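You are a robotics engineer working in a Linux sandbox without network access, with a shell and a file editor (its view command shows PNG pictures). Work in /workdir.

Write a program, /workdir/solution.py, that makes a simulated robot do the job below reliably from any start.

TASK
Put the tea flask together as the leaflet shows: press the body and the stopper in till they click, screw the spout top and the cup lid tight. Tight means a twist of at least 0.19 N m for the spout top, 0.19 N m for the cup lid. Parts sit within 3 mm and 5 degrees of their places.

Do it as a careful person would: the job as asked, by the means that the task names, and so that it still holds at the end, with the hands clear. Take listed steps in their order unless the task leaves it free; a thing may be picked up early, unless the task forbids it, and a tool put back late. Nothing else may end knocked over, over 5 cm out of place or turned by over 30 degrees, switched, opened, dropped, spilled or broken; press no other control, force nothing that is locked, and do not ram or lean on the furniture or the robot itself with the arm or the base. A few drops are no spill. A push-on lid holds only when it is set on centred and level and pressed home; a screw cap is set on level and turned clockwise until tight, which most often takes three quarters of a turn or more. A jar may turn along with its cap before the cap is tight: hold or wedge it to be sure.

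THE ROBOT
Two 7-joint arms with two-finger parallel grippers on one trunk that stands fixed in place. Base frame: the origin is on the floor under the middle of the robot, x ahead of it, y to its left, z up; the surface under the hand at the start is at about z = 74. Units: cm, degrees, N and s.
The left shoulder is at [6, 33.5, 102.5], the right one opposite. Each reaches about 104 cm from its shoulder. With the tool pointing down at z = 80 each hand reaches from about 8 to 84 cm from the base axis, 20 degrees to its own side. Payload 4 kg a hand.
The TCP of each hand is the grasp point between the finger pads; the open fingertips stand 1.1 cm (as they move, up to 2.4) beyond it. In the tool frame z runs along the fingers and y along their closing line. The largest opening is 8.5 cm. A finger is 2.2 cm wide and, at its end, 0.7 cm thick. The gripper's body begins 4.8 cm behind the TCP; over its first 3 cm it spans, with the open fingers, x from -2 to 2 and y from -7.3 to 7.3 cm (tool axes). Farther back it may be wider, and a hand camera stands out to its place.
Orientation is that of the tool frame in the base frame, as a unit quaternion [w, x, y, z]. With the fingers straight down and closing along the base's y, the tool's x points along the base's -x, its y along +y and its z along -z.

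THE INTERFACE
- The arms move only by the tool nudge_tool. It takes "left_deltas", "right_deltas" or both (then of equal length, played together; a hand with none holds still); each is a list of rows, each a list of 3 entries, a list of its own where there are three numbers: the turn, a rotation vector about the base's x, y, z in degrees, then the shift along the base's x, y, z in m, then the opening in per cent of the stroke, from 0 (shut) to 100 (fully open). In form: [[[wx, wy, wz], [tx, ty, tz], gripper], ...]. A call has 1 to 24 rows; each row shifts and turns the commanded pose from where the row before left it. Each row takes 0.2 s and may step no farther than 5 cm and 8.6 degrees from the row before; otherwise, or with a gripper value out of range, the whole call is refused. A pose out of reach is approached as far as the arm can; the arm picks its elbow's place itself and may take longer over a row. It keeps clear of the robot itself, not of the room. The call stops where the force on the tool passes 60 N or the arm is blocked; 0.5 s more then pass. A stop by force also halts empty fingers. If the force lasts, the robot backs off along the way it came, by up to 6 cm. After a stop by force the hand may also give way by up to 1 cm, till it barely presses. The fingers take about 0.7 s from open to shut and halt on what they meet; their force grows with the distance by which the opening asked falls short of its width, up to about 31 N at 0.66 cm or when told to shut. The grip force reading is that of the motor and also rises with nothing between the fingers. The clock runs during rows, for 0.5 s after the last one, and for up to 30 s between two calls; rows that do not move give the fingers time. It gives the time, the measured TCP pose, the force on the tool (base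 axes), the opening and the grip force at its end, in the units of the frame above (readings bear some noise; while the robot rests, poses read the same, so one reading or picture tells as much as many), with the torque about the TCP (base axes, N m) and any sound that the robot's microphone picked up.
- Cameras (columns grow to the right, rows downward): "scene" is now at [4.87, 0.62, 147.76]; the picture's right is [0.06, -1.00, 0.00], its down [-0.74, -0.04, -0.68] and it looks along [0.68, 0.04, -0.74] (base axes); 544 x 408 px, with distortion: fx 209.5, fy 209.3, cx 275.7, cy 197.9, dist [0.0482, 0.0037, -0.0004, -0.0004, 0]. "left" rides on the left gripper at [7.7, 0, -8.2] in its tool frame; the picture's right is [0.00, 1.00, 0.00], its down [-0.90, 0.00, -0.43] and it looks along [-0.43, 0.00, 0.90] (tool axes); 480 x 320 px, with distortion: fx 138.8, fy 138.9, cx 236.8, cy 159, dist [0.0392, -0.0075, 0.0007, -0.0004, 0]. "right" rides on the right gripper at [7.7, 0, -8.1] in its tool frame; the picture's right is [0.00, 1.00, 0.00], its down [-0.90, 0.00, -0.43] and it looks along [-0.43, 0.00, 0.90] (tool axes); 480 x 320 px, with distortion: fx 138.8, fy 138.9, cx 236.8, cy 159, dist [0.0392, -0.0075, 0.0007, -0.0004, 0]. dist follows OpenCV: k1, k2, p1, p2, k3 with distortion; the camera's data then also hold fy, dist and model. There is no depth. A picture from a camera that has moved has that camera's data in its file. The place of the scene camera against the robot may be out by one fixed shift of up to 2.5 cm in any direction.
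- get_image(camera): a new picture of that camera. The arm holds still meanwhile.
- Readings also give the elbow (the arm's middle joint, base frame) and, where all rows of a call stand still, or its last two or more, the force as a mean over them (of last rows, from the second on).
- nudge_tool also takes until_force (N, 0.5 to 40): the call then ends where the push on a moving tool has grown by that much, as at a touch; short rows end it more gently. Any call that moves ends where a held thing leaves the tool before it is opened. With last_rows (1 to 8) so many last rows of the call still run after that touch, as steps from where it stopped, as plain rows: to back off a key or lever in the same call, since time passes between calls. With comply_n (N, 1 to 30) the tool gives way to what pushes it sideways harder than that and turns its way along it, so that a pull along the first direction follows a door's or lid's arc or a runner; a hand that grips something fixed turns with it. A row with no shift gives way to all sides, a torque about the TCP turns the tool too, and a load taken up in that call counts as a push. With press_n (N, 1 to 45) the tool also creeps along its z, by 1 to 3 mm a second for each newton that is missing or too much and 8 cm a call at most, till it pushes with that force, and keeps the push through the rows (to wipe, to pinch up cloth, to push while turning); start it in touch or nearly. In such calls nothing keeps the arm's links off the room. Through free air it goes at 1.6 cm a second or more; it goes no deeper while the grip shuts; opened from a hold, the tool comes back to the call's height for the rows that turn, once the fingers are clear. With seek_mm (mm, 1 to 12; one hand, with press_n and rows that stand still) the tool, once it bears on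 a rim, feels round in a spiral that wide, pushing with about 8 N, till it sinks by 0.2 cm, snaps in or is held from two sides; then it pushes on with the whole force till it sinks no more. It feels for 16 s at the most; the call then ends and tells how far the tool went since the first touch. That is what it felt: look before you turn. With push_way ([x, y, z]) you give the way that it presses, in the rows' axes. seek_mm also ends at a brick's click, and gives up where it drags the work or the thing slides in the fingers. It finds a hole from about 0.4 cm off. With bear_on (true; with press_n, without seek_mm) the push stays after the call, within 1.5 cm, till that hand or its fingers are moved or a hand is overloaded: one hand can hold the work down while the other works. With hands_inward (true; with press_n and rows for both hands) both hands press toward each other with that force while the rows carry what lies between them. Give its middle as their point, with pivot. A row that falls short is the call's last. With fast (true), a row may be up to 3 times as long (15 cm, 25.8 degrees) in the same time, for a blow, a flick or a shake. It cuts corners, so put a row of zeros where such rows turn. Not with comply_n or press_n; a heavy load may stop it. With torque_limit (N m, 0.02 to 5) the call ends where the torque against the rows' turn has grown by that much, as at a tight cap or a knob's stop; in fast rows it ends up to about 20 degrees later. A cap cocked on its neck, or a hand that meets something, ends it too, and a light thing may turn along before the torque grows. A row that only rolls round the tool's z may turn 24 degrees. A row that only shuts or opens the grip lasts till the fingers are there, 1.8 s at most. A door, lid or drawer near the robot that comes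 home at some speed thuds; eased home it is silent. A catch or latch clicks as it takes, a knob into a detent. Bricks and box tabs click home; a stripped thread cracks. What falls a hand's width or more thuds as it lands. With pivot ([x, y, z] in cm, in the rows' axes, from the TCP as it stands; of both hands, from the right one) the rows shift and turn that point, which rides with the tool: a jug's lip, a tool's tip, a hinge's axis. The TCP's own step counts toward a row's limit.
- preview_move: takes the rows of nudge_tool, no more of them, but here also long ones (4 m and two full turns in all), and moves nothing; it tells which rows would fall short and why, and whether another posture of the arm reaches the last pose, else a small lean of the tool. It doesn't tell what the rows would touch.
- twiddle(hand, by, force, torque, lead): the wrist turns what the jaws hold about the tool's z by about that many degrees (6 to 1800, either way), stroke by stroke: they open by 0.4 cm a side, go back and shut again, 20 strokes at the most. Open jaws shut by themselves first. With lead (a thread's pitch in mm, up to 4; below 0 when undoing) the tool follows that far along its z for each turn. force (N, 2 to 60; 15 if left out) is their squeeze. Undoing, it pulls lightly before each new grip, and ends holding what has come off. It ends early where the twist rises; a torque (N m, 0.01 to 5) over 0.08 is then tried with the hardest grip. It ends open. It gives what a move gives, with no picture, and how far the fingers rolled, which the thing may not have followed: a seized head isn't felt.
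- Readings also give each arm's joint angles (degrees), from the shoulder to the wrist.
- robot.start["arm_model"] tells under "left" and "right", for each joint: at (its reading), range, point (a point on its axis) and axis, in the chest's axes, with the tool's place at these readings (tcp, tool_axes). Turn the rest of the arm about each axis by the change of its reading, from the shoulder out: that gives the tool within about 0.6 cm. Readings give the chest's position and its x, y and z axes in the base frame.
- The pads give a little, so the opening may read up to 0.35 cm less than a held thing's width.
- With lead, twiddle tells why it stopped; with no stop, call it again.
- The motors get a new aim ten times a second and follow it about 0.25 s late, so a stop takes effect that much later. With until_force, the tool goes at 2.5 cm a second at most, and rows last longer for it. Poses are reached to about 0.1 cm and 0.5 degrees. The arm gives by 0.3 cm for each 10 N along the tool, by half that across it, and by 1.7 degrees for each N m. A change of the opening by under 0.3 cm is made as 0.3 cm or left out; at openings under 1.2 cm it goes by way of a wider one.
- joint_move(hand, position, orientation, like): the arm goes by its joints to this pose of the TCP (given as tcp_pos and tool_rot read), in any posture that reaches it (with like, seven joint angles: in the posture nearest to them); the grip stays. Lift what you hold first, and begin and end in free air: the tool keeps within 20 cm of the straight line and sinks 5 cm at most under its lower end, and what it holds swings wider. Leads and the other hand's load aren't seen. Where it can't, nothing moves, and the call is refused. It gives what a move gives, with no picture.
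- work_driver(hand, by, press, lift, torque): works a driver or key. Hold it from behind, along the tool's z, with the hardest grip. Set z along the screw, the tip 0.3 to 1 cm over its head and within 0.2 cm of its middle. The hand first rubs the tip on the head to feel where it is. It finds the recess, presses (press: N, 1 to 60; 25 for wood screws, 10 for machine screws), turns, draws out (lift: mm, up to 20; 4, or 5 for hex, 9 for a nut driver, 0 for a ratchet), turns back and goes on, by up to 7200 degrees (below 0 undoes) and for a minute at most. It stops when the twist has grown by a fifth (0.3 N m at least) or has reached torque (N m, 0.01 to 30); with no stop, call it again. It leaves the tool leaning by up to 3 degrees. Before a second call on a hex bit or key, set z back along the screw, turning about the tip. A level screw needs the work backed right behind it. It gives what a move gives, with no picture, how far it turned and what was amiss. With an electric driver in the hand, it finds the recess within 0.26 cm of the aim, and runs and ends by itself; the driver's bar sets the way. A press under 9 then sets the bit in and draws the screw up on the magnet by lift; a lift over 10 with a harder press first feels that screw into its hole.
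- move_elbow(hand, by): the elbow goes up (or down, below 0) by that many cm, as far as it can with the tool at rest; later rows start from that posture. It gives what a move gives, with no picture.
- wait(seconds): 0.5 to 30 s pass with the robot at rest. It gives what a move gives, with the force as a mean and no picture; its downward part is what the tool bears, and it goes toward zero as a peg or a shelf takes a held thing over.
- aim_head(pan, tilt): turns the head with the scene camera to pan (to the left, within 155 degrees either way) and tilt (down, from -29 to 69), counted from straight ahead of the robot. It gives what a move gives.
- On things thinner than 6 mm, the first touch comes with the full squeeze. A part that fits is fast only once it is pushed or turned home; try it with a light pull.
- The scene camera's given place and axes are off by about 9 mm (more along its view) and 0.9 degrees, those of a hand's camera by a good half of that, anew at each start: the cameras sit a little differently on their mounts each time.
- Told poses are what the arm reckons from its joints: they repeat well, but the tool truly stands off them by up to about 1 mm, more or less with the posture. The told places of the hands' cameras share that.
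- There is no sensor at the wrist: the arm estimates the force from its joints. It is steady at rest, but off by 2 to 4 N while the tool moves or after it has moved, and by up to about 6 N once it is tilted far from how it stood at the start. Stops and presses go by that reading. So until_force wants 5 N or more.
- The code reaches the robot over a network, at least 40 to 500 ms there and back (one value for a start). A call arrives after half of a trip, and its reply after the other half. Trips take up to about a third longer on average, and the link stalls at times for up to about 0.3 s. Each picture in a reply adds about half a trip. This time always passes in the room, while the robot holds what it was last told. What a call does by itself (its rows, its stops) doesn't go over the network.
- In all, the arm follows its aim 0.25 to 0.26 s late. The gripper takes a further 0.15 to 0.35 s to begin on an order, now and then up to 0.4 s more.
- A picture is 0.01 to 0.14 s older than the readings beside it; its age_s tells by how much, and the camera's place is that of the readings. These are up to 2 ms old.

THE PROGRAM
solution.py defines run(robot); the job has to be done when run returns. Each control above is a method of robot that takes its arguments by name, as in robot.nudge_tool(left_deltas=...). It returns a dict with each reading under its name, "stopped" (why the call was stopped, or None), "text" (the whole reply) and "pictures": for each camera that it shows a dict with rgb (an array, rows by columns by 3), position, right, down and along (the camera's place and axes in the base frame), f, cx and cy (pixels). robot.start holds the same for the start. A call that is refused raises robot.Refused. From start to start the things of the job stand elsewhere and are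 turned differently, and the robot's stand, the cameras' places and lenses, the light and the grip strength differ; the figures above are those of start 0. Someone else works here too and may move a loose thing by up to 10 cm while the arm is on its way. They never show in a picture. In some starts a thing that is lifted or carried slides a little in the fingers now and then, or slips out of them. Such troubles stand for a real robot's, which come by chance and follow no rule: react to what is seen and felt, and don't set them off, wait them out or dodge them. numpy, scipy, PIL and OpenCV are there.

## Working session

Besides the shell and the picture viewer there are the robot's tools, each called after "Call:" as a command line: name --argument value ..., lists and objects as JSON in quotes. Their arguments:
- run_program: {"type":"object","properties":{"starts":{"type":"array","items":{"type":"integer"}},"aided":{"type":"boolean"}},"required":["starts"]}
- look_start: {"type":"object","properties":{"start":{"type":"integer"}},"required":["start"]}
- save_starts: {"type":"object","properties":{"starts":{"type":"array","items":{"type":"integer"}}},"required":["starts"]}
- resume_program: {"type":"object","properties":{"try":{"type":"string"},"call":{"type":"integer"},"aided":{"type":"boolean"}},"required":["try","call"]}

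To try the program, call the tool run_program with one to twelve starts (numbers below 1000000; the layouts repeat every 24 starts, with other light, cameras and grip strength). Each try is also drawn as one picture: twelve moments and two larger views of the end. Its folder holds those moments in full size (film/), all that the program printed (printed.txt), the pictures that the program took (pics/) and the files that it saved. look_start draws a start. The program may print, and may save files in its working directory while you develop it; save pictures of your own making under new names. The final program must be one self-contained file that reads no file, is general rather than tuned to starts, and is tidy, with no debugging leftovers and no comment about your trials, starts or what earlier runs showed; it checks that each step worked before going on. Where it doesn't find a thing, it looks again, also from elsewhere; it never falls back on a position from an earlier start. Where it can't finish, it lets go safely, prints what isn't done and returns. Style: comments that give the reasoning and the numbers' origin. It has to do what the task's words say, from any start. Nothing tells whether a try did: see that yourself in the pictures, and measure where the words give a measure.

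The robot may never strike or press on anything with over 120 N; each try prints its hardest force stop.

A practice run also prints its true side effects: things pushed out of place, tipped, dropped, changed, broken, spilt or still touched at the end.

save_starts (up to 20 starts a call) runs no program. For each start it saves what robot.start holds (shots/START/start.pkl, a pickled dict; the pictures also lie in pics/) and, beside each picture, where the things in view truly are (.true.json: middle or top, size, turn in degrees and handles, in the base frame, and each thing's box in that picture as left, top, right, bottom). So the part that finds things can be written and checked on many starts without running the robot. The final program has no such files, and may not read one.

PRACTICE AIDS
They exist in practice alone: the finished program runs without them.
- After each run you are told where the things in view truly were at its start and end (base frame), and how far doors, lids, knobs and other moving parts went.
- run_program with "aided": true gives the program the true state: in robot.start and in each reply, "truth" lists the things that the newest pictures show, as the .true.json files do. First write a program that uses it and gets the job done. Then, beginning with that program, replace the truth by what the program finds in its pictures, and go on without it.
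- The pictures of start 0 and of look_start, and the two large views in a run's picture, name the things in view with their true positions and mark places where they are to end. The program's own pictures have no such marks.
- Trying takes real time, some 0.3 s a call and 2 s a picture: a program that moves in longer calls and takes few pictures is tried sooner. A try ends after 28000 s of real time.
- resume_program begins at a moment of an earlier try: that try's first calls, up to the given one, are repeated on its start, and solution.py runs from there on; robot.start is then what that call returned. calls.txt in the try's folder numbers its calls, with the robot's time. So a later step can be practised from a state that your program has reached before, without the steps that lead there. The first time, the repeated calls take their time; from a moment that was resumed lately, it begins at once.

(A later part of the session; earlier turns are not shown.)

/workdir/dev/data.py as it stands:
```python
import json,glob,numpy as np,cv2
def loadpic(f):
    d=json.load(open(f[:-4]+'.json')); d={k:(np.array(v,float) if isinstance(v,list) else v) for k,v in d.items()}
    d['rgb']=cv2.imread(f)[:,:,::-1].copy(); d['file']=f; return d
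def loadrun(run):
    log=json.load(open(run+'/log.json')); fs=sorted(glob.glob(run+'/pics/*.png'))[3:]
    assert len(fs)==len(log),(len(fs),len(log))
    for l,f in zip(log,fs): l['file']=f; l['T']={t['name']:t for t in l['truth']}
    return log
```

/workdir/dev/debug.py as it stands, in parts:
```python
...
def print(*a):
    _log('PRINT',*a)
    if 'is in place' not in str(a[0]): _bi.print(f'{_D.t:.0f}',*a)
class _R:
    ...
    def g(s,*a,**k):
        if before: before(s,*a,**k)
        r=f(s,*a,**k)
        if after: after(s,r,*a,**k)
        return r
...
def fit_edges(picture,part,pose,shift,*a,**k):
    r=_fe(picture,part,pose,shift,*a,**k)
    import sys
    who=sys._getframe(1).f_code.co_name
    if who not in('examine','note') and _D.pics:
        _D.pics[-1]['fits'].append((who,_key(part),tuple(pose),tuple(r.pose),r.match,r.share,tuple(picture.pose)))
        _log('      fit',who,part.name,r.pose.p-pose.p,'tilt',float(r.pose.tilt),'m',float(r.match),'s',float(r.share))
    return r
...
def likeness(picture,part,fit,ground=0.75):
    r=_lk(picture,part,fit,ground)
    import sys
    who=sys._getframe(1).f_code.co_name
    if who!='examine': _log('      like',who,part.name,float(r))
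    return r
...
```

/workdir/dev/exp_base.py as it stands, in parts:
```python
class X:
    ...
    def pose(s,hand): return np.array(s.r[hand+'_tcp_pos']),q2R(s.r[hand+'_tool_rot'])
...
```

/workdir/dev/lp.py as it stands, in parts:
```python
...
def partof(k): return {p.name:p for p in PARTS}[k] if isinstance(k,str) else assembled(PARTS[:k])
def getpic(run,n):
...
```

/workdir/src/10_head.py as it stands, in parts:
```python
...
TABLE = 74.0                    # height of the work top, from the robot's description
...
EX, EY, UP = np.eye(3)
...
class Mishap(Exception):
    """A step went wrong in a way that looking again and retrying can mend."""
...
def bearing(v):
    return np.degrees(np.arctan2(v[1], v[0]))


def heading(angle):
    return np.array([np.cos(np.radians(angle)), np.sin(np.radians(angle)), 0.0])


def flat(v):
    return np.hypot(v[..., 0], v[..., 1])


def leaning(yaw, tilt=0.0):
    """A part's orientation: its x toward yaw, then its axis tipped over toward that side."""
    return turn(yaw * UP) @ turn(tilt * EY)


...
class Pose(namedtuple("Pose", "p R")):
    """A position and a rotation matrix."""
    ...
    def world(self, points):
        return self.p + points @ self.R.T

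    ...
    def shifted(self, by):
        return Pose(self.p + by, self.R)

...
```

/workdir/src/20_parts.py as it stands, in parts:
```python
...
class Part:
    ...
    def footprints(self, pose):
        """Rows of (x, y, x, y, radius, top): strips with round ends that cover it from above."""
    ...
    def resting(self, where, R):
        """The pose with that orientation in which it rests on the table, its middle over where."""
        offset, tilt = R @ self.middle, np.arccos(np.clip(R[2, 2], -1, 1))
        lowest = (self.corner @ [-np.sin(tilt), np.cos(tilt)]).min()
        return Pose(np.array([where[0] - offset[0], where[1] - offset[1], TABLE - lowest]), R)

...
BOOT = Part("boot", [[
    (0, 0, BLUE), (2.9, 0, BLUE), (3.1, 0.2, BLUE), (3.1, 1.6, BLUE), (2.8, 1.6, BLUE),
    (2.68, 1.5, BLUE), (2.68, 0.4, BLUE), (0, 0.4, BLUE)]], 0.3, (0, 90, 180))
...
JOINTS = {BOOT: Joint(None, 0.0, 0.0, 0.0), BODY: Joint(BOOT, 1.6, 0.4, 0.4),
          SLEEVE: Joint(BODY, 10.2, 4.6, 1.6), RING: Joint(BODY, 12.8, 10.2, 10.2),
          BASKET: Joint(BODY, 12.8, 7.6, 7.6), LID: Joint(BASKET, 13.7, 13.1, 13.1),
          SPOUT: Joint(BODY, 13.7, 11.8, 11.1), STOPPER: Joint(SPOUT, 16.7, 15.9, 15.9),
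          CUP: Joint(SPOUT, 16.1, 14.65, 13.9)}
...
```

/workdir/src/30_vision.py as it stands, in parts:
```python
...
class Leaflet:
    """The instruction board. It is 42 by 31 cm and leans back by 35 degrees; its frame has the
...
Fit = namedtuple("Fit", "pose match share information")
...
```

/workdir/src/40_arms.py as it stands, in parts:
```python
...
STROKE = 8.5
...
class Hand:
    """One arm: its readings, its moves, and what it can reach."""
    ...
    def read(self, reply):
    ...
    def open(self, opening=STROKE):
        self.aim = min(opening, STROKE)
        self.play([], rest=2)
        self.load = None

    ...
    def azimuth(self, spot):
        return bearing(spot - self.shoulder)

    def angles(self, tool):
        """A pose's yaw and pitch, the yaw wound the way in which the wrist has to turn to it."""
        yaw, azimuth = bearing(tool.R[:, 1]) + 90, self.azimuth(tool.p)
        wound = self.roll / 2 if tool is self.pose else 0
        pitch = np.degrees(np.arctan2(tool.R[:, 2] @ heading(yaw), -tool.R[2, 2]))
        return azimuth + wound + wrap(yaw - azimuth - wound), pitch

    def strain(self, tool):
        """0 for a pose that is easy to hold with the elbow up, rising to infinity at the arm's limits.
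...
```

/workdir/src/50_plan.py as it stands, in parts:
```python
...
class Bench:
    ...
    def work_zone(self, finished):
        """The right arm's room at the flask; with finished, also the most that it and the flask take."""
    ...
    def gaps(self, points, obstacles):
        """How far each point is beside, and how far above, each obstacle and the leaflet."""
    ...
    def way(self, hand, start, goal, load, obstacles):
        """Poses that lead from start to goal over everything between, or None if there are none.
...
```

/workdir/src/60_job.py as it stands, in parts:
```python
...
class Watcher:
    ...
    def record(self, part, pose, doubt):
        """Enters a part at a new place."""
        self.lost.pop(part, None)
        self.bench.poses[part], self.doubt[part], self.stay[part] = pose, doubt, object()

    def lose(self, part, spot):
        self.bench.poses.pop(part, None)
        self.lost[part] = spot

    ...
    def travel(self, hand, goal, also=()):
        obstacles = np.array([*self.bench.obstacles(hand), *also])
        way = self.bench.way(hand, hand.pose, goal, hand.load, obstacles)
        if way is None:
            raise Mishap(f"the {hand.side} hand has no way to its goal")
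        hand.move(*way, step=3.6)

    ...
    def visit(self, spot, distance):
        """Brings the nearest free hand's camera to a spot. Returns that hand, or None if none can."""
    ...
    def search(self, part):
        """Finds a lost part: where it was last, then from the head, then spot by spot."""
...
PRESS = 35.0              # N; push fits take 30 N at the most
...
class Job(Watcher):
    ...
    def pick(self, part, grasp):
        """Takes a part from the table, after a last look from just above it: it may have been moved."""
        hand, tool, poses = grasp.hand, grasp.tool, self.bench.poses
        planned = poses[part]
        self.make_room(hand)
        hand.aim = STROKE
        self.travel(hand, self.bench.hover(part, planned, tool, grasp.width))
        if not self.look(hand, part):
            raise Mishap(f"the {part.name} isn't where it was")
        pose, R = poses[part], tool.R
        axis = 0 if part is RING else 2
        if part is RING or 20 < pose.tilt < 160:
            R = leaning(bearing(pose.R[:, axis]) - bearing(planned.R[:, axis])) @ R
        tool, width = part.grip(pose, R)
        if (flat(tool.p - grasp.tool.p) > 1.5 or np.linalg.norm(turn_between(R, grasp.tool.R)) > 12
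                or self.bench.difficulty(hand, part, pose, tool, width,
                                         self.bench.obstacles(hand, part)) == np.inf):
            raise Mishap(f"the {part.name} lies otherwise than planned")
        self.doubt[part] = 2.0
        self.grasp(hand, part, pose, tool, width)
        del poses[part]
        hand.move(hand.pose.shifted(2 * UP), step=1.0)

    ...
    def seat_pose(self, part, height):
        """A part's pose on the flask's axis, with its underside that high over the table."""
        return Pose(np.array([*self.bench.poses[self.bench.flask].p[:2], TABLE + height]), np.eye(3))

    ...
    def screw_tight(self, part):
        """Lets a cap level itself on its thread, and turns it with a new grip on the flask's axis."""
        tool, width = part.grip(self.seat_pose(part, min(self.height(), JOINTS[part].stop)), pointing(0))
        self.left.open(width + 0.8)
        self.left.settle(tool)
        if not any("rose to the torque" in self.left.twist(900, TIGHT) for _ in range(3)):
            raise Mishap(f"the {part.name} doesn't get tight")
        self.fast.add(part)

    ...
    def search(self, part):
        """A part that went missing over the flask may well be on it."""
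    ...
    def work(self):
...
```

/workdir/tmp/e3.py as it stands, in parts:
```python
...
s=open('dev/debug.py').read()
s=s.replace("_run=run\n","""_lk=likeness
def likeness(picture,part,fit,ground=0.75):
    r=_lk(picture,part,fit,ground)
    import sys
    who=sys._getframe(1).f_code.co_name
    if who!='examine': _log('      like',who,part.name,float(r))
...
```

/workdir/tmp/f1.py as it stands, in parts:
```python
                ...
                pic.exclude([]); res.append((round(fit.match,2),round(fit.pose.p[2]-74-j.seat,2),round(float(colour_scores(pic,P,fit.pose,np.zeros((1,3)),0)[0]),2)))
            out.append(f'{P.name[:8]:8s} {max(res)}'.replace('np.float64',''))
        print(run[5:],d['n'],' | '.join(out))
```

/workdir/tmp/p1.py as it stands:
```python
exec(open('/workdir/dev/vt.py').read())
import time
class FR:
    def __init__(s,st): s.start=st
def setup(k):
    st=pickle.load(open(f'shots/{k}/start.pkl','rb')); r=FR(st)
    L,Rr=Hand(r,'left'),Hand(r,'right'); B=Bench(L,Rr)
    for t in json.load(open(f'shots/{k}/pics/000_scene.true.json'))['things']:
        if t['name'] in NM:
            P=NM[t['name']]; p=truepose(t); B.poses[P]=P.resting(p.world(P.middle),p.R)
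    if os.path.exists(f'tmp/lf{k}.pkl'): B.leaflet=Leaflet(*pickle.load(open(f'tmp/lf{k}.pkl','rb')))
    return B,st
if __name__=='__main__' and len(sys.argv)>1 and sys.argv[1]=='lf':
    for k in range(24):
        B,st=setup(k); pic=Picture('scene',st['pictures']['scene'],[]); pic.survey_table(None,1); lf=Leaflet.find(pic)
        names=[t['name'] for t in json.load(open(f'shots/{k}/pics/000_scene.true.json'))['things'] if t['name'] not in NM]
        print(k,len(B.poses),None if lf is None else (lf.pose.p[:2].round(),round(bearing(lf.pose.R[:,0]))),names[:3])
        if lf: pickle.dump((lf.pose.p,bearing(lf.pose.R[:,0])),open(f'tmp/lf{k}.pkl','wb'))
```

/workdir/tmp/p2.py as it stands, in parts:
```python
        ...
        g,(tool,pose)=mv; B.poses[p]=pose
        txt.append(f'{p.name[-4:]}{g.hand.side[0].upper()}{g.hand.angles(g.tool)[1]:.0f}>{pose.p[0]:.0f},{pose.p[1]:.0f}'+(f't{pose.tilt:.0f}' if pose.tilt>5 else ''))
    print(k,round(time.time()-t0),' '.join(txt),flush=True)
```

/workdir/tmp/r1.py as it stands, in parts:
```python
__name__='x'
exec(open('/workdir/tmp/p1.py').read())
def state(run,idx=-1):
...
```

```bash
cd /workdir; grep -v '  pic\|locate' runs/023_start16/log.txt | grep -B28 -A45 "too soon" | cut -c1-220
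```

```text
 734.2 c309       like find_on_flask stopper 0.34
 734.2 c309       fit find_on_flask stopper [-0.05 -0.01 -0.  ] tilt 0.93 m 0.07 s 0.83
 734.2 c309       like find_on_flask stopper 0.19
 734.2 c309       fit find_on_flask stopper [-0.15  0.06 -0.03] tilt 2.5 m 0.11 s 1.0
 734.2 c309       like find_on_flask stopper 0.21
 734.2 c309   onflask [ 0.01  0.02 -0.01] 0.41 [89.9, 91.9] 0
 734.2 c309   record flask [43.01 -5.32 74.  ] 0 0.2 err[ 0.01 -0.02  0.  ] tilt0
 734.2 c309 PRINT the stopper is in place
 734.2 c309 MOUNT cup lid None
 734.2 c309 PICK cup lid left [52.46 21.94 78.22] [-14.  -0.] 0.0
 740.0 c310    . nudge l 22  [52.44, 21.9, 83.22] F [-1.9, -1.3, 0.2] w 8.53 q [12, 37, -2, 97, 2, 46, -1]  
 742.6 c312    . nudge l 4  [52.42, 21.98, 83.22] F [-1.7, -1.6, 0.4] w 7.45 q [12, 37, -2, 97, 2, 46, -1]  
 745.9 c313    . nudge l 13 {'until_force': 10.0} [52.5, 21.97, 78.17] F [-1.9, -1.1, 0.1] w 7.45 q [12, 42, -2, 99, 2, 39, -1]  
 748.2 c314    . nudge l 2  [52.5, 21.97, 78.18] F [-1.9, -1.3, 0.0] w 5.41 q [12, 42, -2, 99, 2, 39, -1]  
 749.6 c315    . nudge l 4  [52.43, 22.01, 80.18] F [-2.3, 0.9, -1.4] w 5.41 q [12, 40, -2, 99, 2, 41, -1]  
 754.2 c316    . nudge l 19  [37.13, -5.36, 97.35] F [0.4, -0.4, -0.1] w 5.41 q [51, 28, 0, 82, 0, 69, -50]  
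 754.2 c317       fit sight_flask flask [ 0.09 -0.05 -0.01] tilt 0.0 m 0.67 s 1.0
 754.2 c317       fit sight_flask spout top [-0.02  0.01 -0.  ] tilt 0.0 m 0.5 s 1.0
 754.2 c317   flask [43.09 -5.36 74.  ] err[ 0.09 -0.06  0.  ] tilt0
 756.5 c318    . nudge l 5  [42.96, -5.32, 97.57] F [-4.6, -1.2, 2.5] w 5.41 q [46, 34, 1, 73, -1, 74, -45]  
 756.5 c319       fit side_picture flask [ 0.09  0.02 -0.04] tilt 0.0 m 0.58 s 0.58
 756.5 c319       fit sight_load cup lid [ 0.14 -0.    0.02] tilt 0.37 m 0.05 s 0.35
 756.5 c319       fit sight_load cup lid [ 0.03 -0.14 -0.2 ] tilt 4.17 m 0.08 s 0.54
 756.5 c319       fit sight_load cup lid [0.04 0.01 0.03] tilt 3.12 m 0.07 s 0.35
 756.5 c319       fit sight_load cup lid [-0.14 -0.    0.08] tilt 1.11 m 0.04 s 0.35
 756.5 c319   load False [-0.01 -0.    4.18] pitch -0.34 at [42.92 -5.33 93.39] err[1.53 0.08 1.09] tilt50
 758.3 c320    . nudge l 2  [43.15, -5.38, 97.59] F [-6.4, -0.5, 3.4] w 5.41 q [46, 34, 1, 72, -1, 74, -45]  
 759.9 c321    . nudge l 12 {'until_force': 10.0} [43.4, -5.36, 97.4] F [-0.9, -0.8, 0.2] w 5.41 q [46, 34, 1, 73, -1, 73, -45] stopped in row 5 (left hand): the force on the tool changed by as much as was asked; the com
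 759.9 c321 PRINT the cup lid met the flask too soon
 762.4 c322    . nudge l 6 {'until_force': 20.0} [43.35, -5.3, 101.43] F [-2.4, -1.0, -1.0] w 5.41 q [46, 33, 1, 68, 0, 80, -45]  
 762.4 c322 SET [43.5  7.  74. ] 0 [-35.  -0.]
 766.1 c323    . nudge l 15  [43.57, 6.96, 80.1] F [-1.6, -0.8, 4.9] w 5.41 q [31, 39, -5, 103, 5, 39, -4]  
 767.7 c324    . nudge l 11 {'until_force': 6.0} [43.6, 6.91, 79.94] F [-1.2, -1.4, -1.6] w 5.41 q [31, 39, -5, 103, 5, 39, -4] stopped in row 4 (left hand): the force on the tool changed by as much as was asked; the com
 769.2 c325    . nudge l 2  [43.61, 6.97, 79.99] F [-1.3, -1.6, -1.0] w 7.41 q [31, 39, -6, 103, 5, 39, -4]  
 769.2 c325   record cup lid [43.5  7.  74. ] 0 2.0 err[ 0.6 -0.4 -0.4] tilt90
 770.7 c326    . nudge l 4  [43.5, 6.94, 83.18] F [-0.8, -3.0, -2.7] w 7.41 q [30, 35, -6, 102, 5, 44, -4]  
 772.1 c327    . nudge l 2  [43.49, 6.99, 83.15] F [-1.3, -2.3, -2.5] w 8.53 q [30, 35, -6, 102, 5, 44, -4]  
 772.1 c328   LOSE cup lid [43.5  7.  76.4] [42.9  7.4 76.8]
 772.1 c328 SEARCH cup lid [43.5  7.  76.4] [42.9  7.4 76.8]
 775.3 c329    . nudge l 9  [42.75, 7.62, 93.96] F [1.7, -2.2, -1.1] w 8.53 q [29, 25, -7, 95, 3, 60, -3]  
 782.6 c331    . nudge l 7  [42.15, 7.92, 89.13] F [-0.4, -0.3, 0.6] w 8.53 q [30, 28, -7, 101, 4, 52, -3]  
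 782.6 c332   record cup lid [41.06  8.71 76.74] 90 0.3 err[ 0.13 -0.06 -0.06] tilt90
 782.6 c332 PICK cup lid left [43.77  6.83 77.76] [-35.   0.] 0.0
 787.5 c333    . nudge l 7  [43.78, 6.75, 83.46] F [0.1, -1.7, -0.4] w 8.53 q [30, 35, -6, 101, 5, 44, -4]  
 789.9 c335    . nudge l 4  [43.75, 6.88, 83.45] F [0.0, -1.6, -0.4] w 7.41 q [30, 35, -6, 101, 5, 44, -4]  
 793.4 c336    . nudge l 14 {'until_force': 10.0} [43.78, 6.91, 77.72] F [-2.8, -0.6, 0.0] w 7.41 q [31, 41, -5, 103, 6, 36, -5]  
 795.6 c337    . nudge l 2  [43.78, 6.91, 77.74] F [-2.8, -0.6, 0.1] w 5.41 q [31, 41, -5, 103, 6, 36, -5]  
 797.1 c338    . nudge l 4  [43.74, 6.9, 79.76] F [-0.9, -2.2, -0.2] w 5.41 q [31, 39, -6, 103, 6, 39, -4]  
 797.1 c338 SET [41.83  5.98 76.74] 90 [25. -0.]
 800.5 c339    . nudge l 13  [44.89, 7.39, 79.52] F [-1.4, -0.8, 0.7] w 5.41 q [40, 40, 10, 102, -10, 39, -49]  
 803.4 c340    . nudge l 11 {'until_force': 6.0} [44.87, 7.4, 77.74] F [-1.2, -1.4, -1.3] w 5.41 q [40, 42, 10, 102, -11, 37, -49]  
 805.0 c341    . nudge l 2  [44.87, 7.39, 77.74] F [-1.1, -1.5, -1.4] w 7.48 q [40, 42, 10, 102, -11, 37, -49]  
 805.0 c341   record cup lid [41.83  5.98 76.74] 90 2.0 err[0.1  0.   0.04] tilt90
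 806.9 c342    . nudge l 6  [44.73, 7.41, 83.46] F [-2.7, -1.0, -0.4] w 7.48 q [41, 35, 11, 100, -9, 45, -50]  
 808.4 c343    . nudge l 2  [44.74, 7.41, 83.48] F [-2.5, -1.2, -0.6] w 8.47 q [41, 35, 11, 100, -9, 45, -50]  
 808.4 c344 PICK cup lid left [45.59  7.66 77.63] [ 25. -30.] 1.0
 812.5 c345    . nudge l 9  [45.57, 7.69, 83.79] F [-3.0, -1.3, -0.6] w 8.47 q [19, 50, 1, 78, -22, 76, -34]  
 814.7 c347    . nudge l 4  [45.68, 7.7, 83.79] F [-3.6, -1.3, -0.5] w 7.48 q [19, 50, 1, 78, -22, 76, -34]  
 818.4 c348    . nudge l 15 {'until_force': 10.0} [45.68, 7.73, 77.54] F [-3.4, -0.6, -1.2] w 7.48 q [19, 55, 0, 80, -22, 69, -31]  
 820.4 c349    . nudge l 2  [45.69, 7.74, 77.55] F [-3.5, -0.6, -1.0] w 5.41 q [19, 55, 0, 80, -22, 69, -31]  
 821.9 c350    . nudge l 4  [45.66, 7.7, 79.59] F [-2.7, -2.3, -3.6] w 5.41 q [19, 53, 0, 79, -22, 71, -32]  
 821.9 c350 SET [51. 19. 74.] 0 [102.  60.]
 826.6 c351    . nudge l 20  [51.2, 18.1, 79.99] F [-4.7, -0.3, -3.9] w 5.41 q [57, 80, 51, 55, -5, 98, -124]  
 829.5 c352    . nudge l 11 {'until_force': 6.0} [51.19, 18.11, 78.32] F [-4.3, -1.5, 0.3] w 5.41 q [56, 82, 50, 54, -6, 97, -125]  
 831.0 c353    . nudge l 2  [51.17, 18.12, 78.22] F [-4.4, -2.2, -2.3] w 7.51 q [57, 82, 50, 54, -6, 96, -125]  
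 831.0 c353   record cup lid [51. 19. 74.] 0 2.0 err[0.  0.1 0. ] tilt0
 833.0 c354    . nudge l 6  [51.16, 18.06, 83.1] F [-4.6, -0.2, -2.1] w 7.51 q [57, 77, 51, 56, -3, 98, -122]  
 834.5 c355    . nudge l 2  [51.16, 18.06, 83.1] F [-4.5, -0.1, -2.1] w 8.53 q [57, 77, 51, 56, -3, 98, -122]  
 834.5 c356 MOUNT cup lid None
 834.5 c356 PICK cup lid left [51.02 18.84 78.22] [-18.   0.] 0.0
 840.3 c357    . nudge l 22  [51.07, 18.86, 83.24] F [-1.3, -1.5, -2.6] w 8.53 q [10, 37, -11, 99, 10, 45, -8]  
 842.3 c359    . nudge l 4  [51.04, 18.86, 83.19] F [-0.2, -2.1, -2.4] w 7.51 q [10, 37, -11, 98, 10, 46, -8]  
 845.6 c360    . nudge l 13 {'until_force': 10.0} [51.04, 18.85, 78.2] F [-1.9, -0.9, -0.2] w 7.51 q [11, 42, -10, 100, 11, 39, -8]  
 847.8 c361    . nudge l 2  [51.07, 18.88, 78.25] F [-2.4, -2.4, 1.8] w 5.47 q [11, 42, -10, 100, 11, 39, -8]  
```

```bash
cd /workdir; grep -v '  pic\|locate\|   fit' runs/023_start22/log.txt | grep -B14 -A12 "refused" | cut -c1-220; echo; grep ' flask \[' runs/023_start4/log.txt | cut -c1-120
```

```text
 416.5 c154    . nudge l 15 {'until_force': 10.0} [66.72, 16.42, 77.47] F [-0.4, -0.5, -1.7] w 7.21 q [5, 50, 0, 94, -58, 24, -85]  
 418.8 c155    . nudge l 2  [66.73, 16.43, 77.49] F [-0.4, -0.5, -1.8] w 5.2 q [5, 50, 0, 94, -58, 24, -85]  
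 420.3 c156    . nudge l 4  [66.67, 16.37, 79.49] F [-0.1, 1.8, -2.6] w 5.2 q [7, 48, 2, 94, -56, 26, -88]  
 420.3 c156 SET [64.5 17.5 74. ] 0 [65. 60.]
 424.8 c157    . nudge l 19  [64.16, 16.72, 84.78] F [1.2, 4.0, -2.4] w 5.2 q [60, 70, 44, 67, 19, 66, -112]  
 427.7 c158    . nudge l 11 {'until_force': 6.0} [64.13, 16.69, 82.91] F [1.9, 3.2, -1.0] w 5.2 q [60, 72, 44, 67, 19, 65, -113]  
 429.4 c159    . nudge l 2  [64.12, 16.69, 82.91] F [1.8, 3.6, -0.2] w 7.21 q [60, 72, 44, 67, 19, 65, -113]  
 429.4 c159   record body [64.5 17.5 74. ] 0 2.0 err[0. 0. 0.] tilt0
 431.7 c160    . nudge l 8  [64.07, 16.71, 90.65] F [2.4, 3.9, -1.9] w 7.21 q [61, 65, 45, 68, 21, 68, -108]  
 433.4 c161    . nudge l 2  [64.07, 16.71, 90.64] F [2.6, 3.8, -1.9] w 8.52 q [61, 65, 45, 68, 21, 68, -108]  
 433.4 c162 PRINT the boot is in place
 433.4 c162 MOUNT body None
 439.4 c163    . nudge l 20  [22.56, 39.02, 91.1] F [-2.1, -1.1, 3.1] w 8.52 q [-16, 18, -6, 123, 7, 68, 5]  
 443.5 c164    . nudge r 17  [49.96, -39.01, 108.0] F [0.6, -1.6, 1.1] w 8.48 q [-7, 18, 1, 78, 0, 84, 8]  
 443.5 c164 PRINT the right arm refused a move: it found no way there; nothing moved
 443.5 c164 MOUNT body None
 445.8 c165    . nudge r 6  [49.96, -39.02, 108.01] F [0.6, -1.5, 1.1] w 8.48 q [-7, 18, 1, 78, 0, 84, 8]  
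 455.9 c166    . joint r 0  [42.97, -25.68, 107.97] F [-2.5, 3.6, 1.4] w 8.48 q [-40, 41, -10, 108, 121, -101, -31]  
 457.0 c167    . nudge r 2  [42.98, -25.67, 107.97] F [-2.5, 3.6, 1.4] w 8.48 q [-40, 41, -10, 108, 121, -101, -31]  
 458.4 c168    . nudge r 3  [42.98, -25.67, 107.97] F [-2.5, 3.7, 1.4] w 8.48 q [-40, 41, -10, 108, 121, -101, -31]  
 460.9 c169    . nudge r 9  [43.0, -13.65, 89.28] F [-3.2, 3.9, 1.7] w 8.48 q [-27, 66, -14, 113, 113, -79, -6]  
 464.8 c170    . nudge r 16 {'until_force': 10.0} [43.03, -13.68, 82.21] F [-2.3, 2.1, 2.5] w 8.48 q [-27, 76, -12, 108, 114, -78, -1]  
 464.8 c170 PICK body left [64.58 17.27 83.07] [-15.   0.] 0.0
 469.5 c171    . nudge l 20  [64.51, 17.2, 90.43] F [0.5, 1.3, 1.3] w 8.52 q [10, 48, -11, 61, 9, 72, -5]  
 471.7 c173    . nudge l 4  [64.58, 17.29, 90.45] F [0.8, 0.7, 1.5] w 7.21 q [10, 48, -11, 61, 9, 72, -5]  
 476.0 c174    . nudge l 18 {'until_force': 10.0} [64.58, 17.28, 82.94] F [-0.2, 0.0, 1.8] w 7.21 q [10, 52, -10, 66, 9, 63, -5]  
 477.1 c175    . nudge l 2  [64.59, 17.38, 83.06] F [-0.3, -0.4, 1.2] w 7.21 q [10, 52, -10, 66, 9, 63, -5]  

 321.7 c136   flask [42.47 -4.12 74.  ] err[ 0.07 -0.02  0.  ] tilt0
 342.0 c149   record flask [42.47 -4.12 74.  ] 0 0.2 err[ 0.17 -0.02  0.  ] tilt0
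 361.6 c157       fit sight_flask flask [-0.04  0.02 -0.03] tilt 0.0 m 0.64 s 1.0
 361.6 c157   flask [42.43 -4.1  74.  ] err[0.13 0.   0.  ] tilt0
 363.5 c159       fit side_picture flask [ 0.16 -0.08 -0.04] tilt 0.0 m 0.64 s 1.0
 367.1 c161       fit side_picture flask [ 0.17  0.   -0.15] tilt 0.0 m 0.71 s 0.65
 382.7 c169       fit side_picture flask [ 0.15 -0.03 -0.05] tilt 0.0 m 0.55 s 0.74
 382.7 c169   record flask [42.43 -4.1  74.  ] 0 0.2 err[0.13 0.   0.  ] tilt0
 382.7 c170       fit take_station flask [ 0.16 -0.08 -0.03] tilt 0.0 m 0.57 s 1.0
 408.0 c183       fit sight_flask flask [-0.01  0.02 -0.04] tilt 0.0 m 0.64 s 0.89
 408.0 c183   flask [42.42 -4.07 74.  ] err[0.12 0.03 0.  ] tilt0
 409.8 c185       fit side_picture flask [ 0.13 -0.07 -0.01] tilt 0.0 m 0.47 s 0.44
 411.8 c187       fit side_picture flask [ 0.13 -0.08  0.02] tilt 0.0 m 0.45 s 0.31
 422.6 c193       fit side_picture flask [ 0.12 -0.09 -0.01] tilt 0.0 m 0.43 s 0.41
 422.6 c193   record flask [42.42 -4.07 74.  ] 0 0.2 err[0.12 0.03 0.  ] tilt0
 439.1 c201       fit sight_flask flask [ 0.05 -0.03 -0.01] tilt 0.0 m 0.59 s 0.84
 439.1 c201   flask [42.46 -4.11 74.  ] err[ 0.16 -0.01  0.  ] tilt0
 440.8 c203       fit side_picture flask [ 0.1  -0.08 -0.02] tilt 0.0 m 0.47 s 0.58
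 442.8 c205       fit side_picture flask [ 0.1 -0.1 -0. ] tilt 0.0 m 0.49 s 0.49
 456.5 c211       fit side_picture flask [ 0.1  -0.02 -0.09] tilt 0.0 m 0.52 s 0.42
 456.5 c211   record flask [42.46 -4.11 74.  ] 0 0.2 err[ 0.16 -0.01  0.  ] tilt0
 473.7 c219       fit sight_flask flask [ 0.06 -0.02  0.01] tilt 0.0 m 0.67 s 0.69
 473.7 c219   flask [42.54 -4.13 74.  ] err[ 0.24 -0.03  0.  ] tilt0
 475.4 c221       fit side_picture flask [ 0.04 -0.07 -0.  ] tilt 0.0 m 0.47 s 0.61
 478.4 c224       fit side_picture flask [ 0.05 -0.08  0.01] tilt 0.0 m 0.5 s 0.54
 488.6 c231       fit side_picture flask [ 0.03 -0.08 -0.  ] tilt 0.0 m 0.48 s 0.47
 488.6 c231   record flask [42.54 -4.13 74.  ] 0 0.2 err[ 0.24 -0.03  0.  ] tilt0
 508.5 c239       fit sight_flask flask [-0.1 -0.  -0. ] tilt 0.0 m 0.61 s 0.92
 508.5 c239   flask [42.44 -4.13 74.  ] err[ 0.14 -0.03  0.  ] tilt0
 510.2 c241       fit side_picture flask [ 0.11 -0.08  0.01] tilt 0.0 m 0.43 s 0.61
 513.5 c243       fit side_picture flask [ 0.13 -0.05 -0.03] tilt 0.0 m 0.46 s 0.46
 586.0 c253       fit side_picture flask [ 0.12 -0.01 -0.05] tilt 0.0 m 0.51 s 0.21
 586.0 c253   record flask [42.44 -4.13 74.  ] 0 0.2 err[ 0.14 -0.13  0.  ] tilt0
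 606.9 c262       fit sight_flask flask [ 0.    0.1  -0.01] tilt 0.0 m 0.55 s 0.75
 606.9 c262   flask [42.45 -4.04 74.  ] err[ 0.15 -0.04  0.  ] tilt0
 608.6 c264       fit side_picture flask [ 0.11 -0.12 -0.05] tilt 0.0 m 0.6 s 0.58
 610.7 c266       fit side_picture flask [ 0.11 -0.11 -0.05] tilt 0.0 m 0.61 s 0.58
 627.5 c275       fit side_picture flask [ 0.11 -0.14 -0.06] tilt 0.0 m 0.62 s 0.57
 627.5 c275   record flask [42.45 -4.04 74.  ] 0 0.2 err[ 0.15 -0.04  0.  ] tilt0
 645.8 c284       fit sight_flask flask [ 0.02 -0.03 -0.01] tilt 0.0 m 0.74 s 0.91
 645.8 c284   flask [42.45 -4.07 74.  ] err[ 0.15 -0.07  0.  ] tilt0
 647.8 c286       fit side_picture flask [ 0.1  -0.08 -0.07] tilt 0.0 m 0.59 s 0.6
 651.2 c288       fit side_picture flask [ 0.11 -0.1  -0.07] tilt 0.0 m 0.59 s 0.55
 723.4 c298       fit side_picture flask [ 0.11 -0.1  -0.03] tilt 0.0 m 0.61 s 0.36
 723.4 c298   record flask [42.45 -4.07 74.  ] 0 0.2 err[ 0.15 -0.07  0.  ] tilt0
 735.5 c303       fit finish flask [ 0.15 -0.09 -0.46] tilt 0.0 m 0.59 s 1.0
```

```bash
cd /workdir; grep -m2 'record boot' runs/023_start4/log.txt; grep -c 'PICK boot' runs/023_start4/log.txt; echo check_flask; cat runs/023_*/log.txt | grep 'like check_flask' | awk '{print $NF}' | sort -n | tr '\n' ' '; echo; python3 - <<'E'
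import glob,re,collections
best=collections.defaultdict(list)
for f in sorted(glob.glob('/workdir/runs/023_*/log.txt')):
    L=open(f).read().split('\n'); cur=[]
    for l in L:
        m=re.search(r'like find_on_flask (.*) ([\d.]+)$',l)
        if m: cur.append((m[1],float(m[2])))
        if 'onflask' in l and cur:
            best[cur[0][0]].append((f.split('start')[1].split('/')[0],max(c[1] for c in cur),re.sub(r'\s+',' ',l.split('onflask')[1]))); cur=[]
for k,v in best.items():
    print(k)
    for x in v: print('   ',*x)
E
grep -h 'load False' runs/023_*/log.txt | cut -c1-150
```

```text
  18.4 c6   record boot [62.77  3.67 74.  ] 0 5.0 err[ 2.27 -1.93 -0.  ] tilt0
 219.1 c93   record boot [43. -5. 74.] 0 2.0 err[ 0.6 -0.9 -0.4] tilt7
1
check_flask
0.54 0.55 0.56 0.57 0.57 0.58 0.58 0.59 0.59 0.6 0.6 0.6 0.6 0.6 0.61 0.62 0.62 0.63 0.63 0.64 0.64 0.64 0.65 0.66 0.66 0.66 0.67 0.67 0.68 0.68 0.69 0.73 0.74 0.75 0.75 0.77 0.78 0.78 0.79 0.81 
body
    0 0.58  [-0.01 -0.03 0.01] 0.37 [74.4, 86.8] 0
    15 0.58  [ 0.01 -0.1 0.05] 0.05 [74.4, 86.8] 0
    16 0.57  [-0.01 -0.08 0.01] 0.3 [74.4, 86.8] 0
    19 0.6  [-0.01 -0.15 0.14] 0.38 [74.4, 86.8] 0
    21 0.48  [ 0.01 -0.1 0.08] 0.05 [74.4, 86.8] 0
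    22 0.57  [-0.01 -0.09 0.09] 0.38 [74.4, 86.8] 0
    23 0.56  [-0.03 -0.05 0.02] 0.43 [74.4, 86.8] 0
    3 0.53  [-0.02 -0.05 0. ] 0.29 [74.4, 86.8] 0
    4 0.55  [ 0. -0.05 0.03] 0.12 [74.4, 86.8] 0
    6 0.6  [-0. -0.07 -0.01] 0.11 [74.4, 86.8] 0
cork sleeve
    0 0.58  [-0.05 -0.01 -0.03] 0.26 [75.6, 80.4] 0
    15 0.59  [-0.02 -0.01 -0.02] 0.01 [75.6, 80.4] 0
    16 0.57  [ 0.05 0. -0.07] 0.34 [75.6, 80.4] 0
    19 0.6  [-0.02 -0.01 -0.01] 0.17 [75.6, 80.4] 0
    21 0.57  [-0.01 -0.07 -0.01] 0.06 [75.6, 80.4] 0
    22 0.57  [-0. -0.01 -0.01] 0.03 [75.6, 80.4] 0
    23 0.54  [ 0.01 -0.02 -0.06] 0.49 [75.6, 80.4] 0
    3 0.55  [ 0.02 -0.03 -0.03] 0.63 [75.6, 80.4] 0
    4 0.57  [ 0.05 -0.01 -0.02] 0.8 [75.6, 80.4] 0
    6 0.61  [-0.02 0.02 0.05] 0.28 [75.6, 80.4] 0
carry ring
    0 0.58  [-0.02 -0.07 -0.02] 0.21 [84.2, 85.0] 0
    15 0.5  [-0.03 -0. -0.01] 0.45 [84.2, 85.0] 0
    16 0.53  [ 0.01 -0.02 0.01] 0.47 [84.2, 85.0] 0
    19 0.51  [-0.02 0. 0.02] 0.27 [84.2, 85.0] 0
    21 0.49  [-0.01 0.04 0.01] 0.02 [84.2, 85.1] 0
    22 0.53  [ 0. -0.11 -0.03] 0.13 [84.2, 85.0] 0
    23 0.54  [-0.02 -0.05 -0.03] 0.11 [84.2, 85.0] 0
    3 0.48  [-0.05 0.07 -0.04] 0.2 [84.2, 85.0] 0
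    4 0.53  [ 0.06 -0.04 -0.02] 0.01 [84.2, 85.0] 0
    6 0.49  [ 0.02 -0. 0.03] 0.11 [84.2, 85.0] 0
tea basket
    0 0.51  [-0.07 0.02 0.05] 0.19 [81.6, 87.7] 0
    15 0.59  [0.07 0. 0.03] 0.1 [81.6, 87.7] 0
    16 0.5  [ 0. 0.02 -0.03] 0.15 [81.6, 87.7] 0
    19 0.55  [-0.07 0.02 0.03] 0.56 [81.6, 87.7] 0
    21 0.52  [-0.05 0.04 0. ] 0.05 [81.6, 87.7] 0
    22 0.48  [-0.12 0. 0.08] 0.52 [81.6, 87.7] 0
    23 0.52  [ 0.01 -0.03 0.06] 0.16 [81.6, 87.7] 0
    3 0.54  [-0. 0.07 -0.03] 0.2 [81.6, 87.7] 0
    4 0.54  [0.03 0.07 0.04] 0.18 [81.6, 87.7] 0
    6 0.53  [-0.04 0.03 -0.02] 0.15 [81.6, 87.7] 0
strainer lid
    0 0.6  [ 0.03 -0.08 0.06] 0.02 [87.1, 89.2] 0
    15 0.66  [ 0.01 -0.01 0.03] 0.04 [87.1, 89.2] 0
    16 0.63  [ 0.03 -0.03 0.03] 0.34 [87.1, 89.2] 0
    19 0.65  [-0.02 0.06 0.03] 0.22 [87.1, 89.2] 0
    21 0.6  [-0.01 0.01 0.01] 0.02 [87.1, 89.2] 0
    22 0.6  [ 0.04 -0.13 0.08] 0.02 [87.1, 89.2] 0
    23 0.62  [ 0.01 -0.08 0.06] 0.14 [87.1, 89.2] 0
    3 0.62  [ 0.05 0.08 -0. ] 0.11 [87.1, 89.2] 0
    4 0.6  [-0.05 0.02 0.03] 0.37 [87.1, 89.2] 0
    6 0.72  [0.01 0.04 0.04] 0.44 [87.1, 89.2] 0
spout top
    0 0.71  [ 0.05 -0.04 -0.01] 0.09 [85.1, 90.7] 0
    15 0.72  [ 0.06 -0.03 -0.04] 0.19 [85.1, 90.7] 0
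    16 0.69  [-0.02 -0.01 -0.03] 0.17 [85.1, 90.7] 0
    19 0.77  [ 0.01 -0.02 -0.09] 0.11 [85.1, 90.7] 0
    21 0.58  [-0.01 0.09 -0.11] 0.03 [85.1, 90.7] 0
    22 0.66  [ 0. -0.09 0.07] 0.19 [85.1, 90.7] 0
    23 0.15  None None [74.0, 79.6] 0
    23 0.73  [ 0.04 -0.02 0.01] 0.0 [85.1, 90.7] 0
    3 0.74  [ 0.02 0.11 -0.16] 0.03 [85.1, 90.7] 0
    4 0.68  [-0. -0.02 0. ] 0.23 [85.1, 90.7] 0
    6 0.74  [-0.01 -0.08 -0.03] 0.09 [85.1, 90.7] 0
stopper
    0 0.61  [0.03 0.03 0. ] 0.33 [89.9, 91.9] 1
    15 0.02  None None [74.0, 76.0] 0
    15 0.61  [ 0.02 -0.02 -0.01] 0.54 [89.9, 91.9] 1
    16 0.7  [ 0.01 0.02 -0.01] 0.41 [89.9, 91.9] 0
    19 0.71  [ 0.02 -0.04 0.02] 0.33 [89.9, 91.9] 0
    21 0.61  [-0.01 0.05 -0.01] 0.01 [89.9, 91.9] 0
    22 0.62  [0.01 0.06 0. ] 0.47 [89.9, 91.9] 1
    23 0.56  [ 0. -0.01 -0.02] 0.81 [89.9, 91.9] 1
    3 0.67  [ 0. 0.03 -0.01] 0.08 [89.9, 91.9] 0
    4 0.61  [-0.02 0.05 -0.02] 0.28 [89.9, 91.9] 0
    6 0.64  [ 0.02 -0.06 -0.01] 0.1 [89.9, 91.9] 0
cup lid
    0 0.8  [ 0.03 -0.09 0. ] 0.33 [87.8, 92.7] 0
    15 0.78  [ 0.05 -0.15 0.04] 0.4 [87.8, 92.7] 0
    16 0.78  [ 0.02 -0.1 0.02] 0.15 [87.9, 92.7] 0
    19 0.77  [ 0.03 -0.08 -0.07] 0.07 [87.9, 92.7] 0
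    21 0.77  [ 0. 0.04 -0.03] 0.08 [87.8, 92.7] 1
    22 0.76  [ 0. -0.04 0.01] 0.33 [87.8, 92.7] 0
    23 0.75  [ 0.02 -0.06 0. ] 0.28 [87.8, 92.7] 0
    3 0.74  [ 0.01 0. -0.11] 0.03 [87.9, 92.7] 0
    4 0.76  [-0.01 -0.03 0.01] 0.07 [87.9, 92.7] 0
    6 0.86  [ 0.02 -0.17 0.04] 0.22 [87.9, 92.7] 0
 540.9 c239   load False [0.07 0.   3.85] pitch -0.23 at [42.85 -5.12 87.99] err[-0.05 -0.02 -0.38] tilt1
 756.5 c319   load False [-0.01 -0.    4.18] pitch -0.34 at [42.92 -5.33 93.39] err[1.53 0.08 1.09] tilt50
```

```bash
cd /workdir; cat > tmp/f3.py <<'E'
exec(open('/workdir/dev/lp.py').read().split("if __name__")[0])
import collections
out=collections.defaultdict(list)
for run in sorted(glob.glob('runs/023_*')):
    D=pickle.load(open(run+'/pics.pkl','rb'))
    for d in D:
        if d['cam']=='left' and d['load'] and any(f[0]=='sight_flask' for f in d['fits']):
            pic,d=getpic(run,d['n']); k,pose=d['load'][0]; P=partof(k); pose=Pose(*pose)
            fits=[fit_edges(pic,P,pose.shifted(dx*EX+dz*UP),(0.3,0.1,0.3),(0,4,0),(),5.0) for dx,dz in ((0,0),(0,-.5))]
            f=max(fits,key=lambda f:f.match)
            out[k].append(f"{run.split('start')[1]}:{f.match:.2f}/{likeness(pic,P,f,0):.2f}/t{d['truth'][k]['tilt']}")
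for k,v in out.items(): print(k,' '.join(v))
E
python3 tmp/f3.py
```

```text
body 0:0.52/0.55/t0 15:0.52/0.51/t0 16:0.49/0.55/t0 19:0.54/0.57/t0 21:0.50/0.49/t0 22:0.52/0.53/t0 23:0.58/0.58/t0 3:0.53/0.52/t0 4:0.53/0.57/t0 6:0.59/0.59/t0
cork sleeve 0:0.56/0.66/t0 15:0.70/0.73/t0 16:0.73/0.74/t0 19:0.69/0.77/t0 21:0.71/0.74/t1 22:0.78/0.79/t0 23:0.73/0.74/t1 3:0.64/0.71/t0 4:0.75/0.80/t1 6:0.72/0.72/t0
carry ring 0:0.67/0.72/t0 15:0.72/0.75/t0 16:0.76/0.76/t0 19:0.71/0.76/t0 21:0.72/0.68/t0 22:0.71/0.74/t4 23:0.74/0.75/t0 3:0.68/0.74/t0 4:0.73/0.74/t0 6:0.71/0.76/t0
tea basket 0:0.42/0.53/t0 15:0.47/0.56/t0 16:0.54/0.61/t0 19:0.53/0.60/t0 21:0.56/0.59/t0 22:0.62/0.70/t0 23:0.58/0.64/t1 3:0.48/0.59/t0 4:0.59/0.61/t0 6:0.54/0.60/t0
strainer lid 0:0.51/0.41/t0 15:0.57/0.45/t1 16:0.63/0.45/t1 19:0.59/0.47/t1 21:0.57/0.45/t0 22:0.69/0.46/t0 23:0.63/0.47/t1 3:0.56/0.44/t1 4:0.64/0.48/t0 6:0.59/0.47/t0
spout top 0:0.47/0.62/t0 15:0.56/0.69/t0 16:0.55/0.67/t0 19:0.52/0.66/t0 21:0.55/0.67/t0 22:0.62/0.73/t0 23:0.52/0.68/t1 3:0.54/0.65/t0 4:0.56/0.71/t0 6:0.60/0.66/t0
stopper 0:0.75/0.77/t1 15:0.78/0.81/t1 16:0.86/0.81/t0 19:0.81/0.80/t0 21:0.82/0.85/t2 22:0.89/0.88/t1 23:0.82/0.81/t1 3:0.80/0.82/t1 4:0.88/0.85/t1 6:0.85/0.85/t1
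cup lid 0:0.70/0.72/t0 15:0.72/0.74/t0 16:0.21/0.39/t2 16:0.76/0.75/t1 19:0.75/0.76/t0 21:0.77/0.74/t0 22:0.79/0.77/t0 23:0.76/0.76/t0 3:0.73/0.73/t1 4:0.81/0.78/t0 6:0.77/0.74/t0
```

```bash
cd /workdir; cat > dev/mc.py <<'E'
"""Planner stress test on a stand-in robot: mc.py first last step mode   (mode 0 plain, 1 mover, 2 mover+drops)"""
__name__='x'
exec(open('/workdir/tmp/p1.py').read())
import builtins,traceback
class W: pass
def play(s,way,step=4.0,rest=1,**o):
    for p in way:
        if len(way)>3 and s.strain(p)==np.inf and np.linalg.norm(p.p-s.home.p)>14: W.bad.append((s.side[0],*p.p.round(),*np.round(s.angles(p))))
        s.pose=p
    y=s.angles(Pose(*s.pose))[0]-s.azimuth(s.pose.p); s.roll=y
    if s.load and s.aim==0 and len(way)>3 and W.mode>=2 and W.rng.random()<0.07:
        P=s.load.part; at=way[W.rng.integers(len(way))]; s.pose=at
        for _ in range(200):
            tilt=P.tilts[W.rng.integers(len(P.tilts))]; q=P.resting(at.p+W.rng.normal(0,5,3),leaning(W.rng.uniform(0,360),tilt))
            if free(P,q,0.6): break
        W.true[P]=q; s.opening=0; W.ev.append(f'DROP {P.name[-4:]} {q.world(P.middle)[:2].round()} t{tilt} y{bearing(q.R[:,0]):.0f}')
        raise Mishap('slipped')
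    return {'stopped':'snap' if o.get('until_force')==PRESS else None}
def free(P,q,gap):
    B=W.job.bench; rows=[[-50,150,200,150,100,200],[25,-155,200,-155,100,100]]
    for o,p in W.true.items():
        if o is not P: rows+=o.footprints(p)
    if B.flask in B.poses and B.flask is not BOOT: rows+=B.flask.footprints(B.poses[B.flask])
    if B.station: rows+=B.work_zone(False)[:1]
    h=q.world(P.hull); h[:,2]=TABLE
    return B.gaps(h,np.array(rows))[0].min()>gap and h[:,0].min()>30 and h[:,0].max()<100
def close(s,w): s.aim=0; s.opening=w; return True
def opn(s,o=STROKE): s.aim=s.opening=min(o,STROKE); s.load=None
def swing(s,g,p): s.pose=g; s.swivel=0; s.roll=0
def feel(s,depth,step,force):
    if force==PRESS: s.clicked=True; return 0
    s.pose=s.pose.shifted(-depth*UP); return 0
Hand.play,Hand.close,Hand.open,Hand.swing,Hand.feel_down=play,close,opn,swing,feel
Hand.twist=lambda s,by,t:'rose to the torque'
def fit_edges(pic,part,pose,*a,**k): return Fit(pose,1,1,None)
def likeness(*a,**k): return 1
class Sim(Job):
    def take(s,c): return None
    def survey(s):
        for h in (s.left,s.right): h.swing(h.home,None)
        for P,q in W.true.items(): s.record(P,q,0.2)
        s.surveyed=True
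    def look(s,hand,target=None):
        q=W.true[target]
        if flat(q.p-s.bench.poses[target].p)>3: s.lose(target,s.bench.poses[target].p); return False
        s.bench.poses[target]=q; return True
    def search(s,part):
        if part not in W.true: s.perched=s.seat_pose(part,JOINTS[part].seat); del s.lost[part]; return
        s.visit(W.true[part].world(part.middle),10+part.height/2); s.record(part,W.true[part],0.3)
    def pick(s,part,g):
        W.picks+=1
        if W.mode>=1 and W.picks==W.when:
            q0=W.true[part]
            for _ in range(200):
                q=part.resting(q0.world(part.middle)+W.rng.uniform(4,10)*heading(W.rng.uniform(0,360)),leaning(W.rng.uniform(-30,30))@q0.R)
                if free(part,q,1.5): W.true[part]=q; W.ev.append(f'MOVE {part.name[-4:]} {q.world(part.middle)[:2].round()}'); break
        W.ev.append(f'{part.name[-4:]}{g.hand.side[0].upper()}{g.hand.angles(g.tool)[1]:.0f}'+(f'${g.cost:.1f}' if g.cost>2 else '')); W.cost=max(W.cost,g.cost)
        super().pick(part,g); del W.true[part]
    def set_down(s,hand,tool,pose):
        P=hand.load.part
        W.ev[-1]+=f'>{pose.p[0]:.0f},{pose.p[1]:.0f}'+(f't{pose.tilt:.0f}' if pose.tilt>5 else '')
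        s.travel(hand,tool.shifted(1.8*UP))
        tilt=min(P.tilts,key=lambda t:abs(t-pose.tilt)) if pose.tilt>60 else 0
        W.true[P]=P.resting(pose.world(P.middle)+W.rng.normal(0,0.15,3),leaning(bearing(pose.R[:,2 if 20<tilt<160 else 0])+W.rng.normal(0,2),tilt))
        m=W.mode; W.mode=0
        try: super().set_down(hand,tool,pose)
        finally: W.mode=m
    def sight_flask(s,part): pass
    def sight_load(s): return True
    def add(s,part):
        W.true.pop(part,None); super().add(part)
def print(*a):
    if 'in place' not in str(a[0]) and 'slipped' not in str(a[0]) and "isn't where" not in str(a[0]): W.ev.append('!'+str(a[0]))
def trial(n,mode):
    k=n%24; B,st=setup(k); W.rng=np.random.default_rng(n); W.mode=mode; W.ev=[]; W.bad=[]; W.picks=0; W.cost=0; W.when=W.rng.integers(1,14)
    r=FR(st); r.Refused=KeyError; job=W.job=Sim(r); lf=B.leaflet or Leaflet([88,0],0); t0=time.process_time()
    job.bench.leaflet=Leaflet(lf.pose.p+W.rng.uniform(-1,1,3)*[1,2,0],bearing(lf.pose.R[:,0])+W.rng.choice([-3,0,0,3]))
    W.true={P:P.resting(q.world(P.middle)+W.rng.normal(0,0.1,3),leaning(W.rng.normal(0,1.5))@q.R) for P,q in B.poses.items()}
    try: job.work(); res='ok'
    except GiveUp as e: res='FAIL '+str(e)
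    except Exception: res='FAIL '+traceback.format_exc()[-400:]
    ev=[e for i,e in enumerate(W.ev) if e not in W.ev[max(0,i-2):i]]
    return res,f'{n} ({k}) {res} cpu{time.process_time()-t0:.0f} picks{W.picks} max{W.cost:.1f} bad{len(W.bad)}{W.bad[:1] if W.bad else ""} | '+' '.join(ev)
if len(sys.argv)>4:
    a,b,c,mode=map(int,sys.argv[1:5])
    for n in range(a,b,c): builtins.print(trial(n,mode)[1].replace('np.float64',''),flush=True)
E
export OMP_NUM_THREADS=1 OPENBLAS_NUM_THREADS=1
(timeout 560 python3 dev/mc.py 0 48 2 0 > tmp/mc0.txt 2>&1 &  timeout 560 python3 dev/mc.py 1 48 2 0 > tmp/mc1.txt 2>&1; wait); cat tmp/mc0.txt tmp/mc1.txt | cut -d'|' -f1 | cut -c1-150
```

```text
0 (0) ok cpu6 picks15 max3.8 bad0 
2 (2) ok cpu4 picks14 max1.6 bad0 
4 (4) ok cpu4 picks14 max1.5 bad0 
6 (6) ok cpu3 picks15 max2.6 bad1[('l', (74.0), (15.0), (85.0), (100.0), (4.0))] 
8 (8) ok cpu3 picks15 max3.1 bad0 
10 (10) ok cpu3 picks16 max1.4 bad0 
12 (12) ok cpu3 picks15 max0.9 bad0 
14 (14) ok cpu3 picks14 max1.0 bad0 
16 (16) ok cpu3 picks17 max1.5 bad0 
18 (18) ok cpu3 picks14 max0.8 bad0 
20 (20) ok cpu3 picks14 max2.0 bad0 
22 (22) ok cpu4 picks16 max1.6 bad0 
24 (0) ok cpu3 picks15 max3.8 bad0 
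26 (2) ok cpu2 picks14 max1.6 bad0 
28 (4) ok cpu3 picks14 max1.6 bad0 
30 (6) ok cpu3 picks15 max4.0 bad0 
32 (8) ok cpu3 picks15 max3.1 bad0 
34 (10) ok cpu3 picks16 max1.4 bad0 
36 (12) ok cpu3 picks15 max2.3 bad0 
38 (14) ok cpu3 picks14 max0.9 bad0 
40 (16) ok cpu3 picks17 max1.9 bad0 
42 (18) ok cpu4 picks14 max0.8 bad0 
44 (20) ok cpu4 picks14 max2.0 bad0 
46 (22) ok cpu5 picks16 max1.6 bad0 
1 (1) ok cpu5 picks17 max1.0 bad0 
3 (3) ok cpu3 picks16 max1.2 bad0 
5 (5) ok cpu3 picks15 max1.1 bad2[('l', (55.0), (-15.0), (96.0), (-25.0), (0.0))] 
7 (7) ok cpu2 picks12 max1.1 bad0 
9 (9) ok cpu3 picks15 max0.8 bad0 
11 (11) ok cpu3 picks14 max2.3 bad1[('r', (58.0), (9.0), (91.0), (99.0), (-11.0))] 
13 (13) ok cpu3 picks15 max1.3 bad0 
15 (15) ok cpu2 picks14 max1.8 bad0 
17 (17) ok cpu3 picks15 max0.8 bad0 
19 (19) ok cpu3 picks15 max0.8 bad0 
21 (21) ok cpu3 picks15 max2.5 bad0 
23 (23) ok cpu3 picks15 max2.6 bad0 
25 (1) ok cpu5 picks18 max0.8 bad0 
27 (3) ok cpu3 picks16 max1.1 bad0 
29 (5) ok cpu3 picks15 max1.1 bad2[('l', (55.0), (-15.0), (96.0), (-25.0), (-0.0))] 
31 (7) ok cpu2 picks12 max1.1 bad0 
33 (9) ok cpu3 picks15 max1.5 bad0 
35 (11) ok cpu5 picks15 max3.9 bad0 
37 (13) ok cpu3 picks15 max0.8 bad0 
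39 (15) ok cpu3 picks14 max1.8 bad0 
41 (17) ok cpu3 picks15 max0.8 bad0 
43 (19) ok cpu4 picks15 max0.8 bad0 
45 (21) ok cpu4 picks15 max2.5 bad0 
47 (23) ok cpu4 picks15 max2.5 bad0 
```

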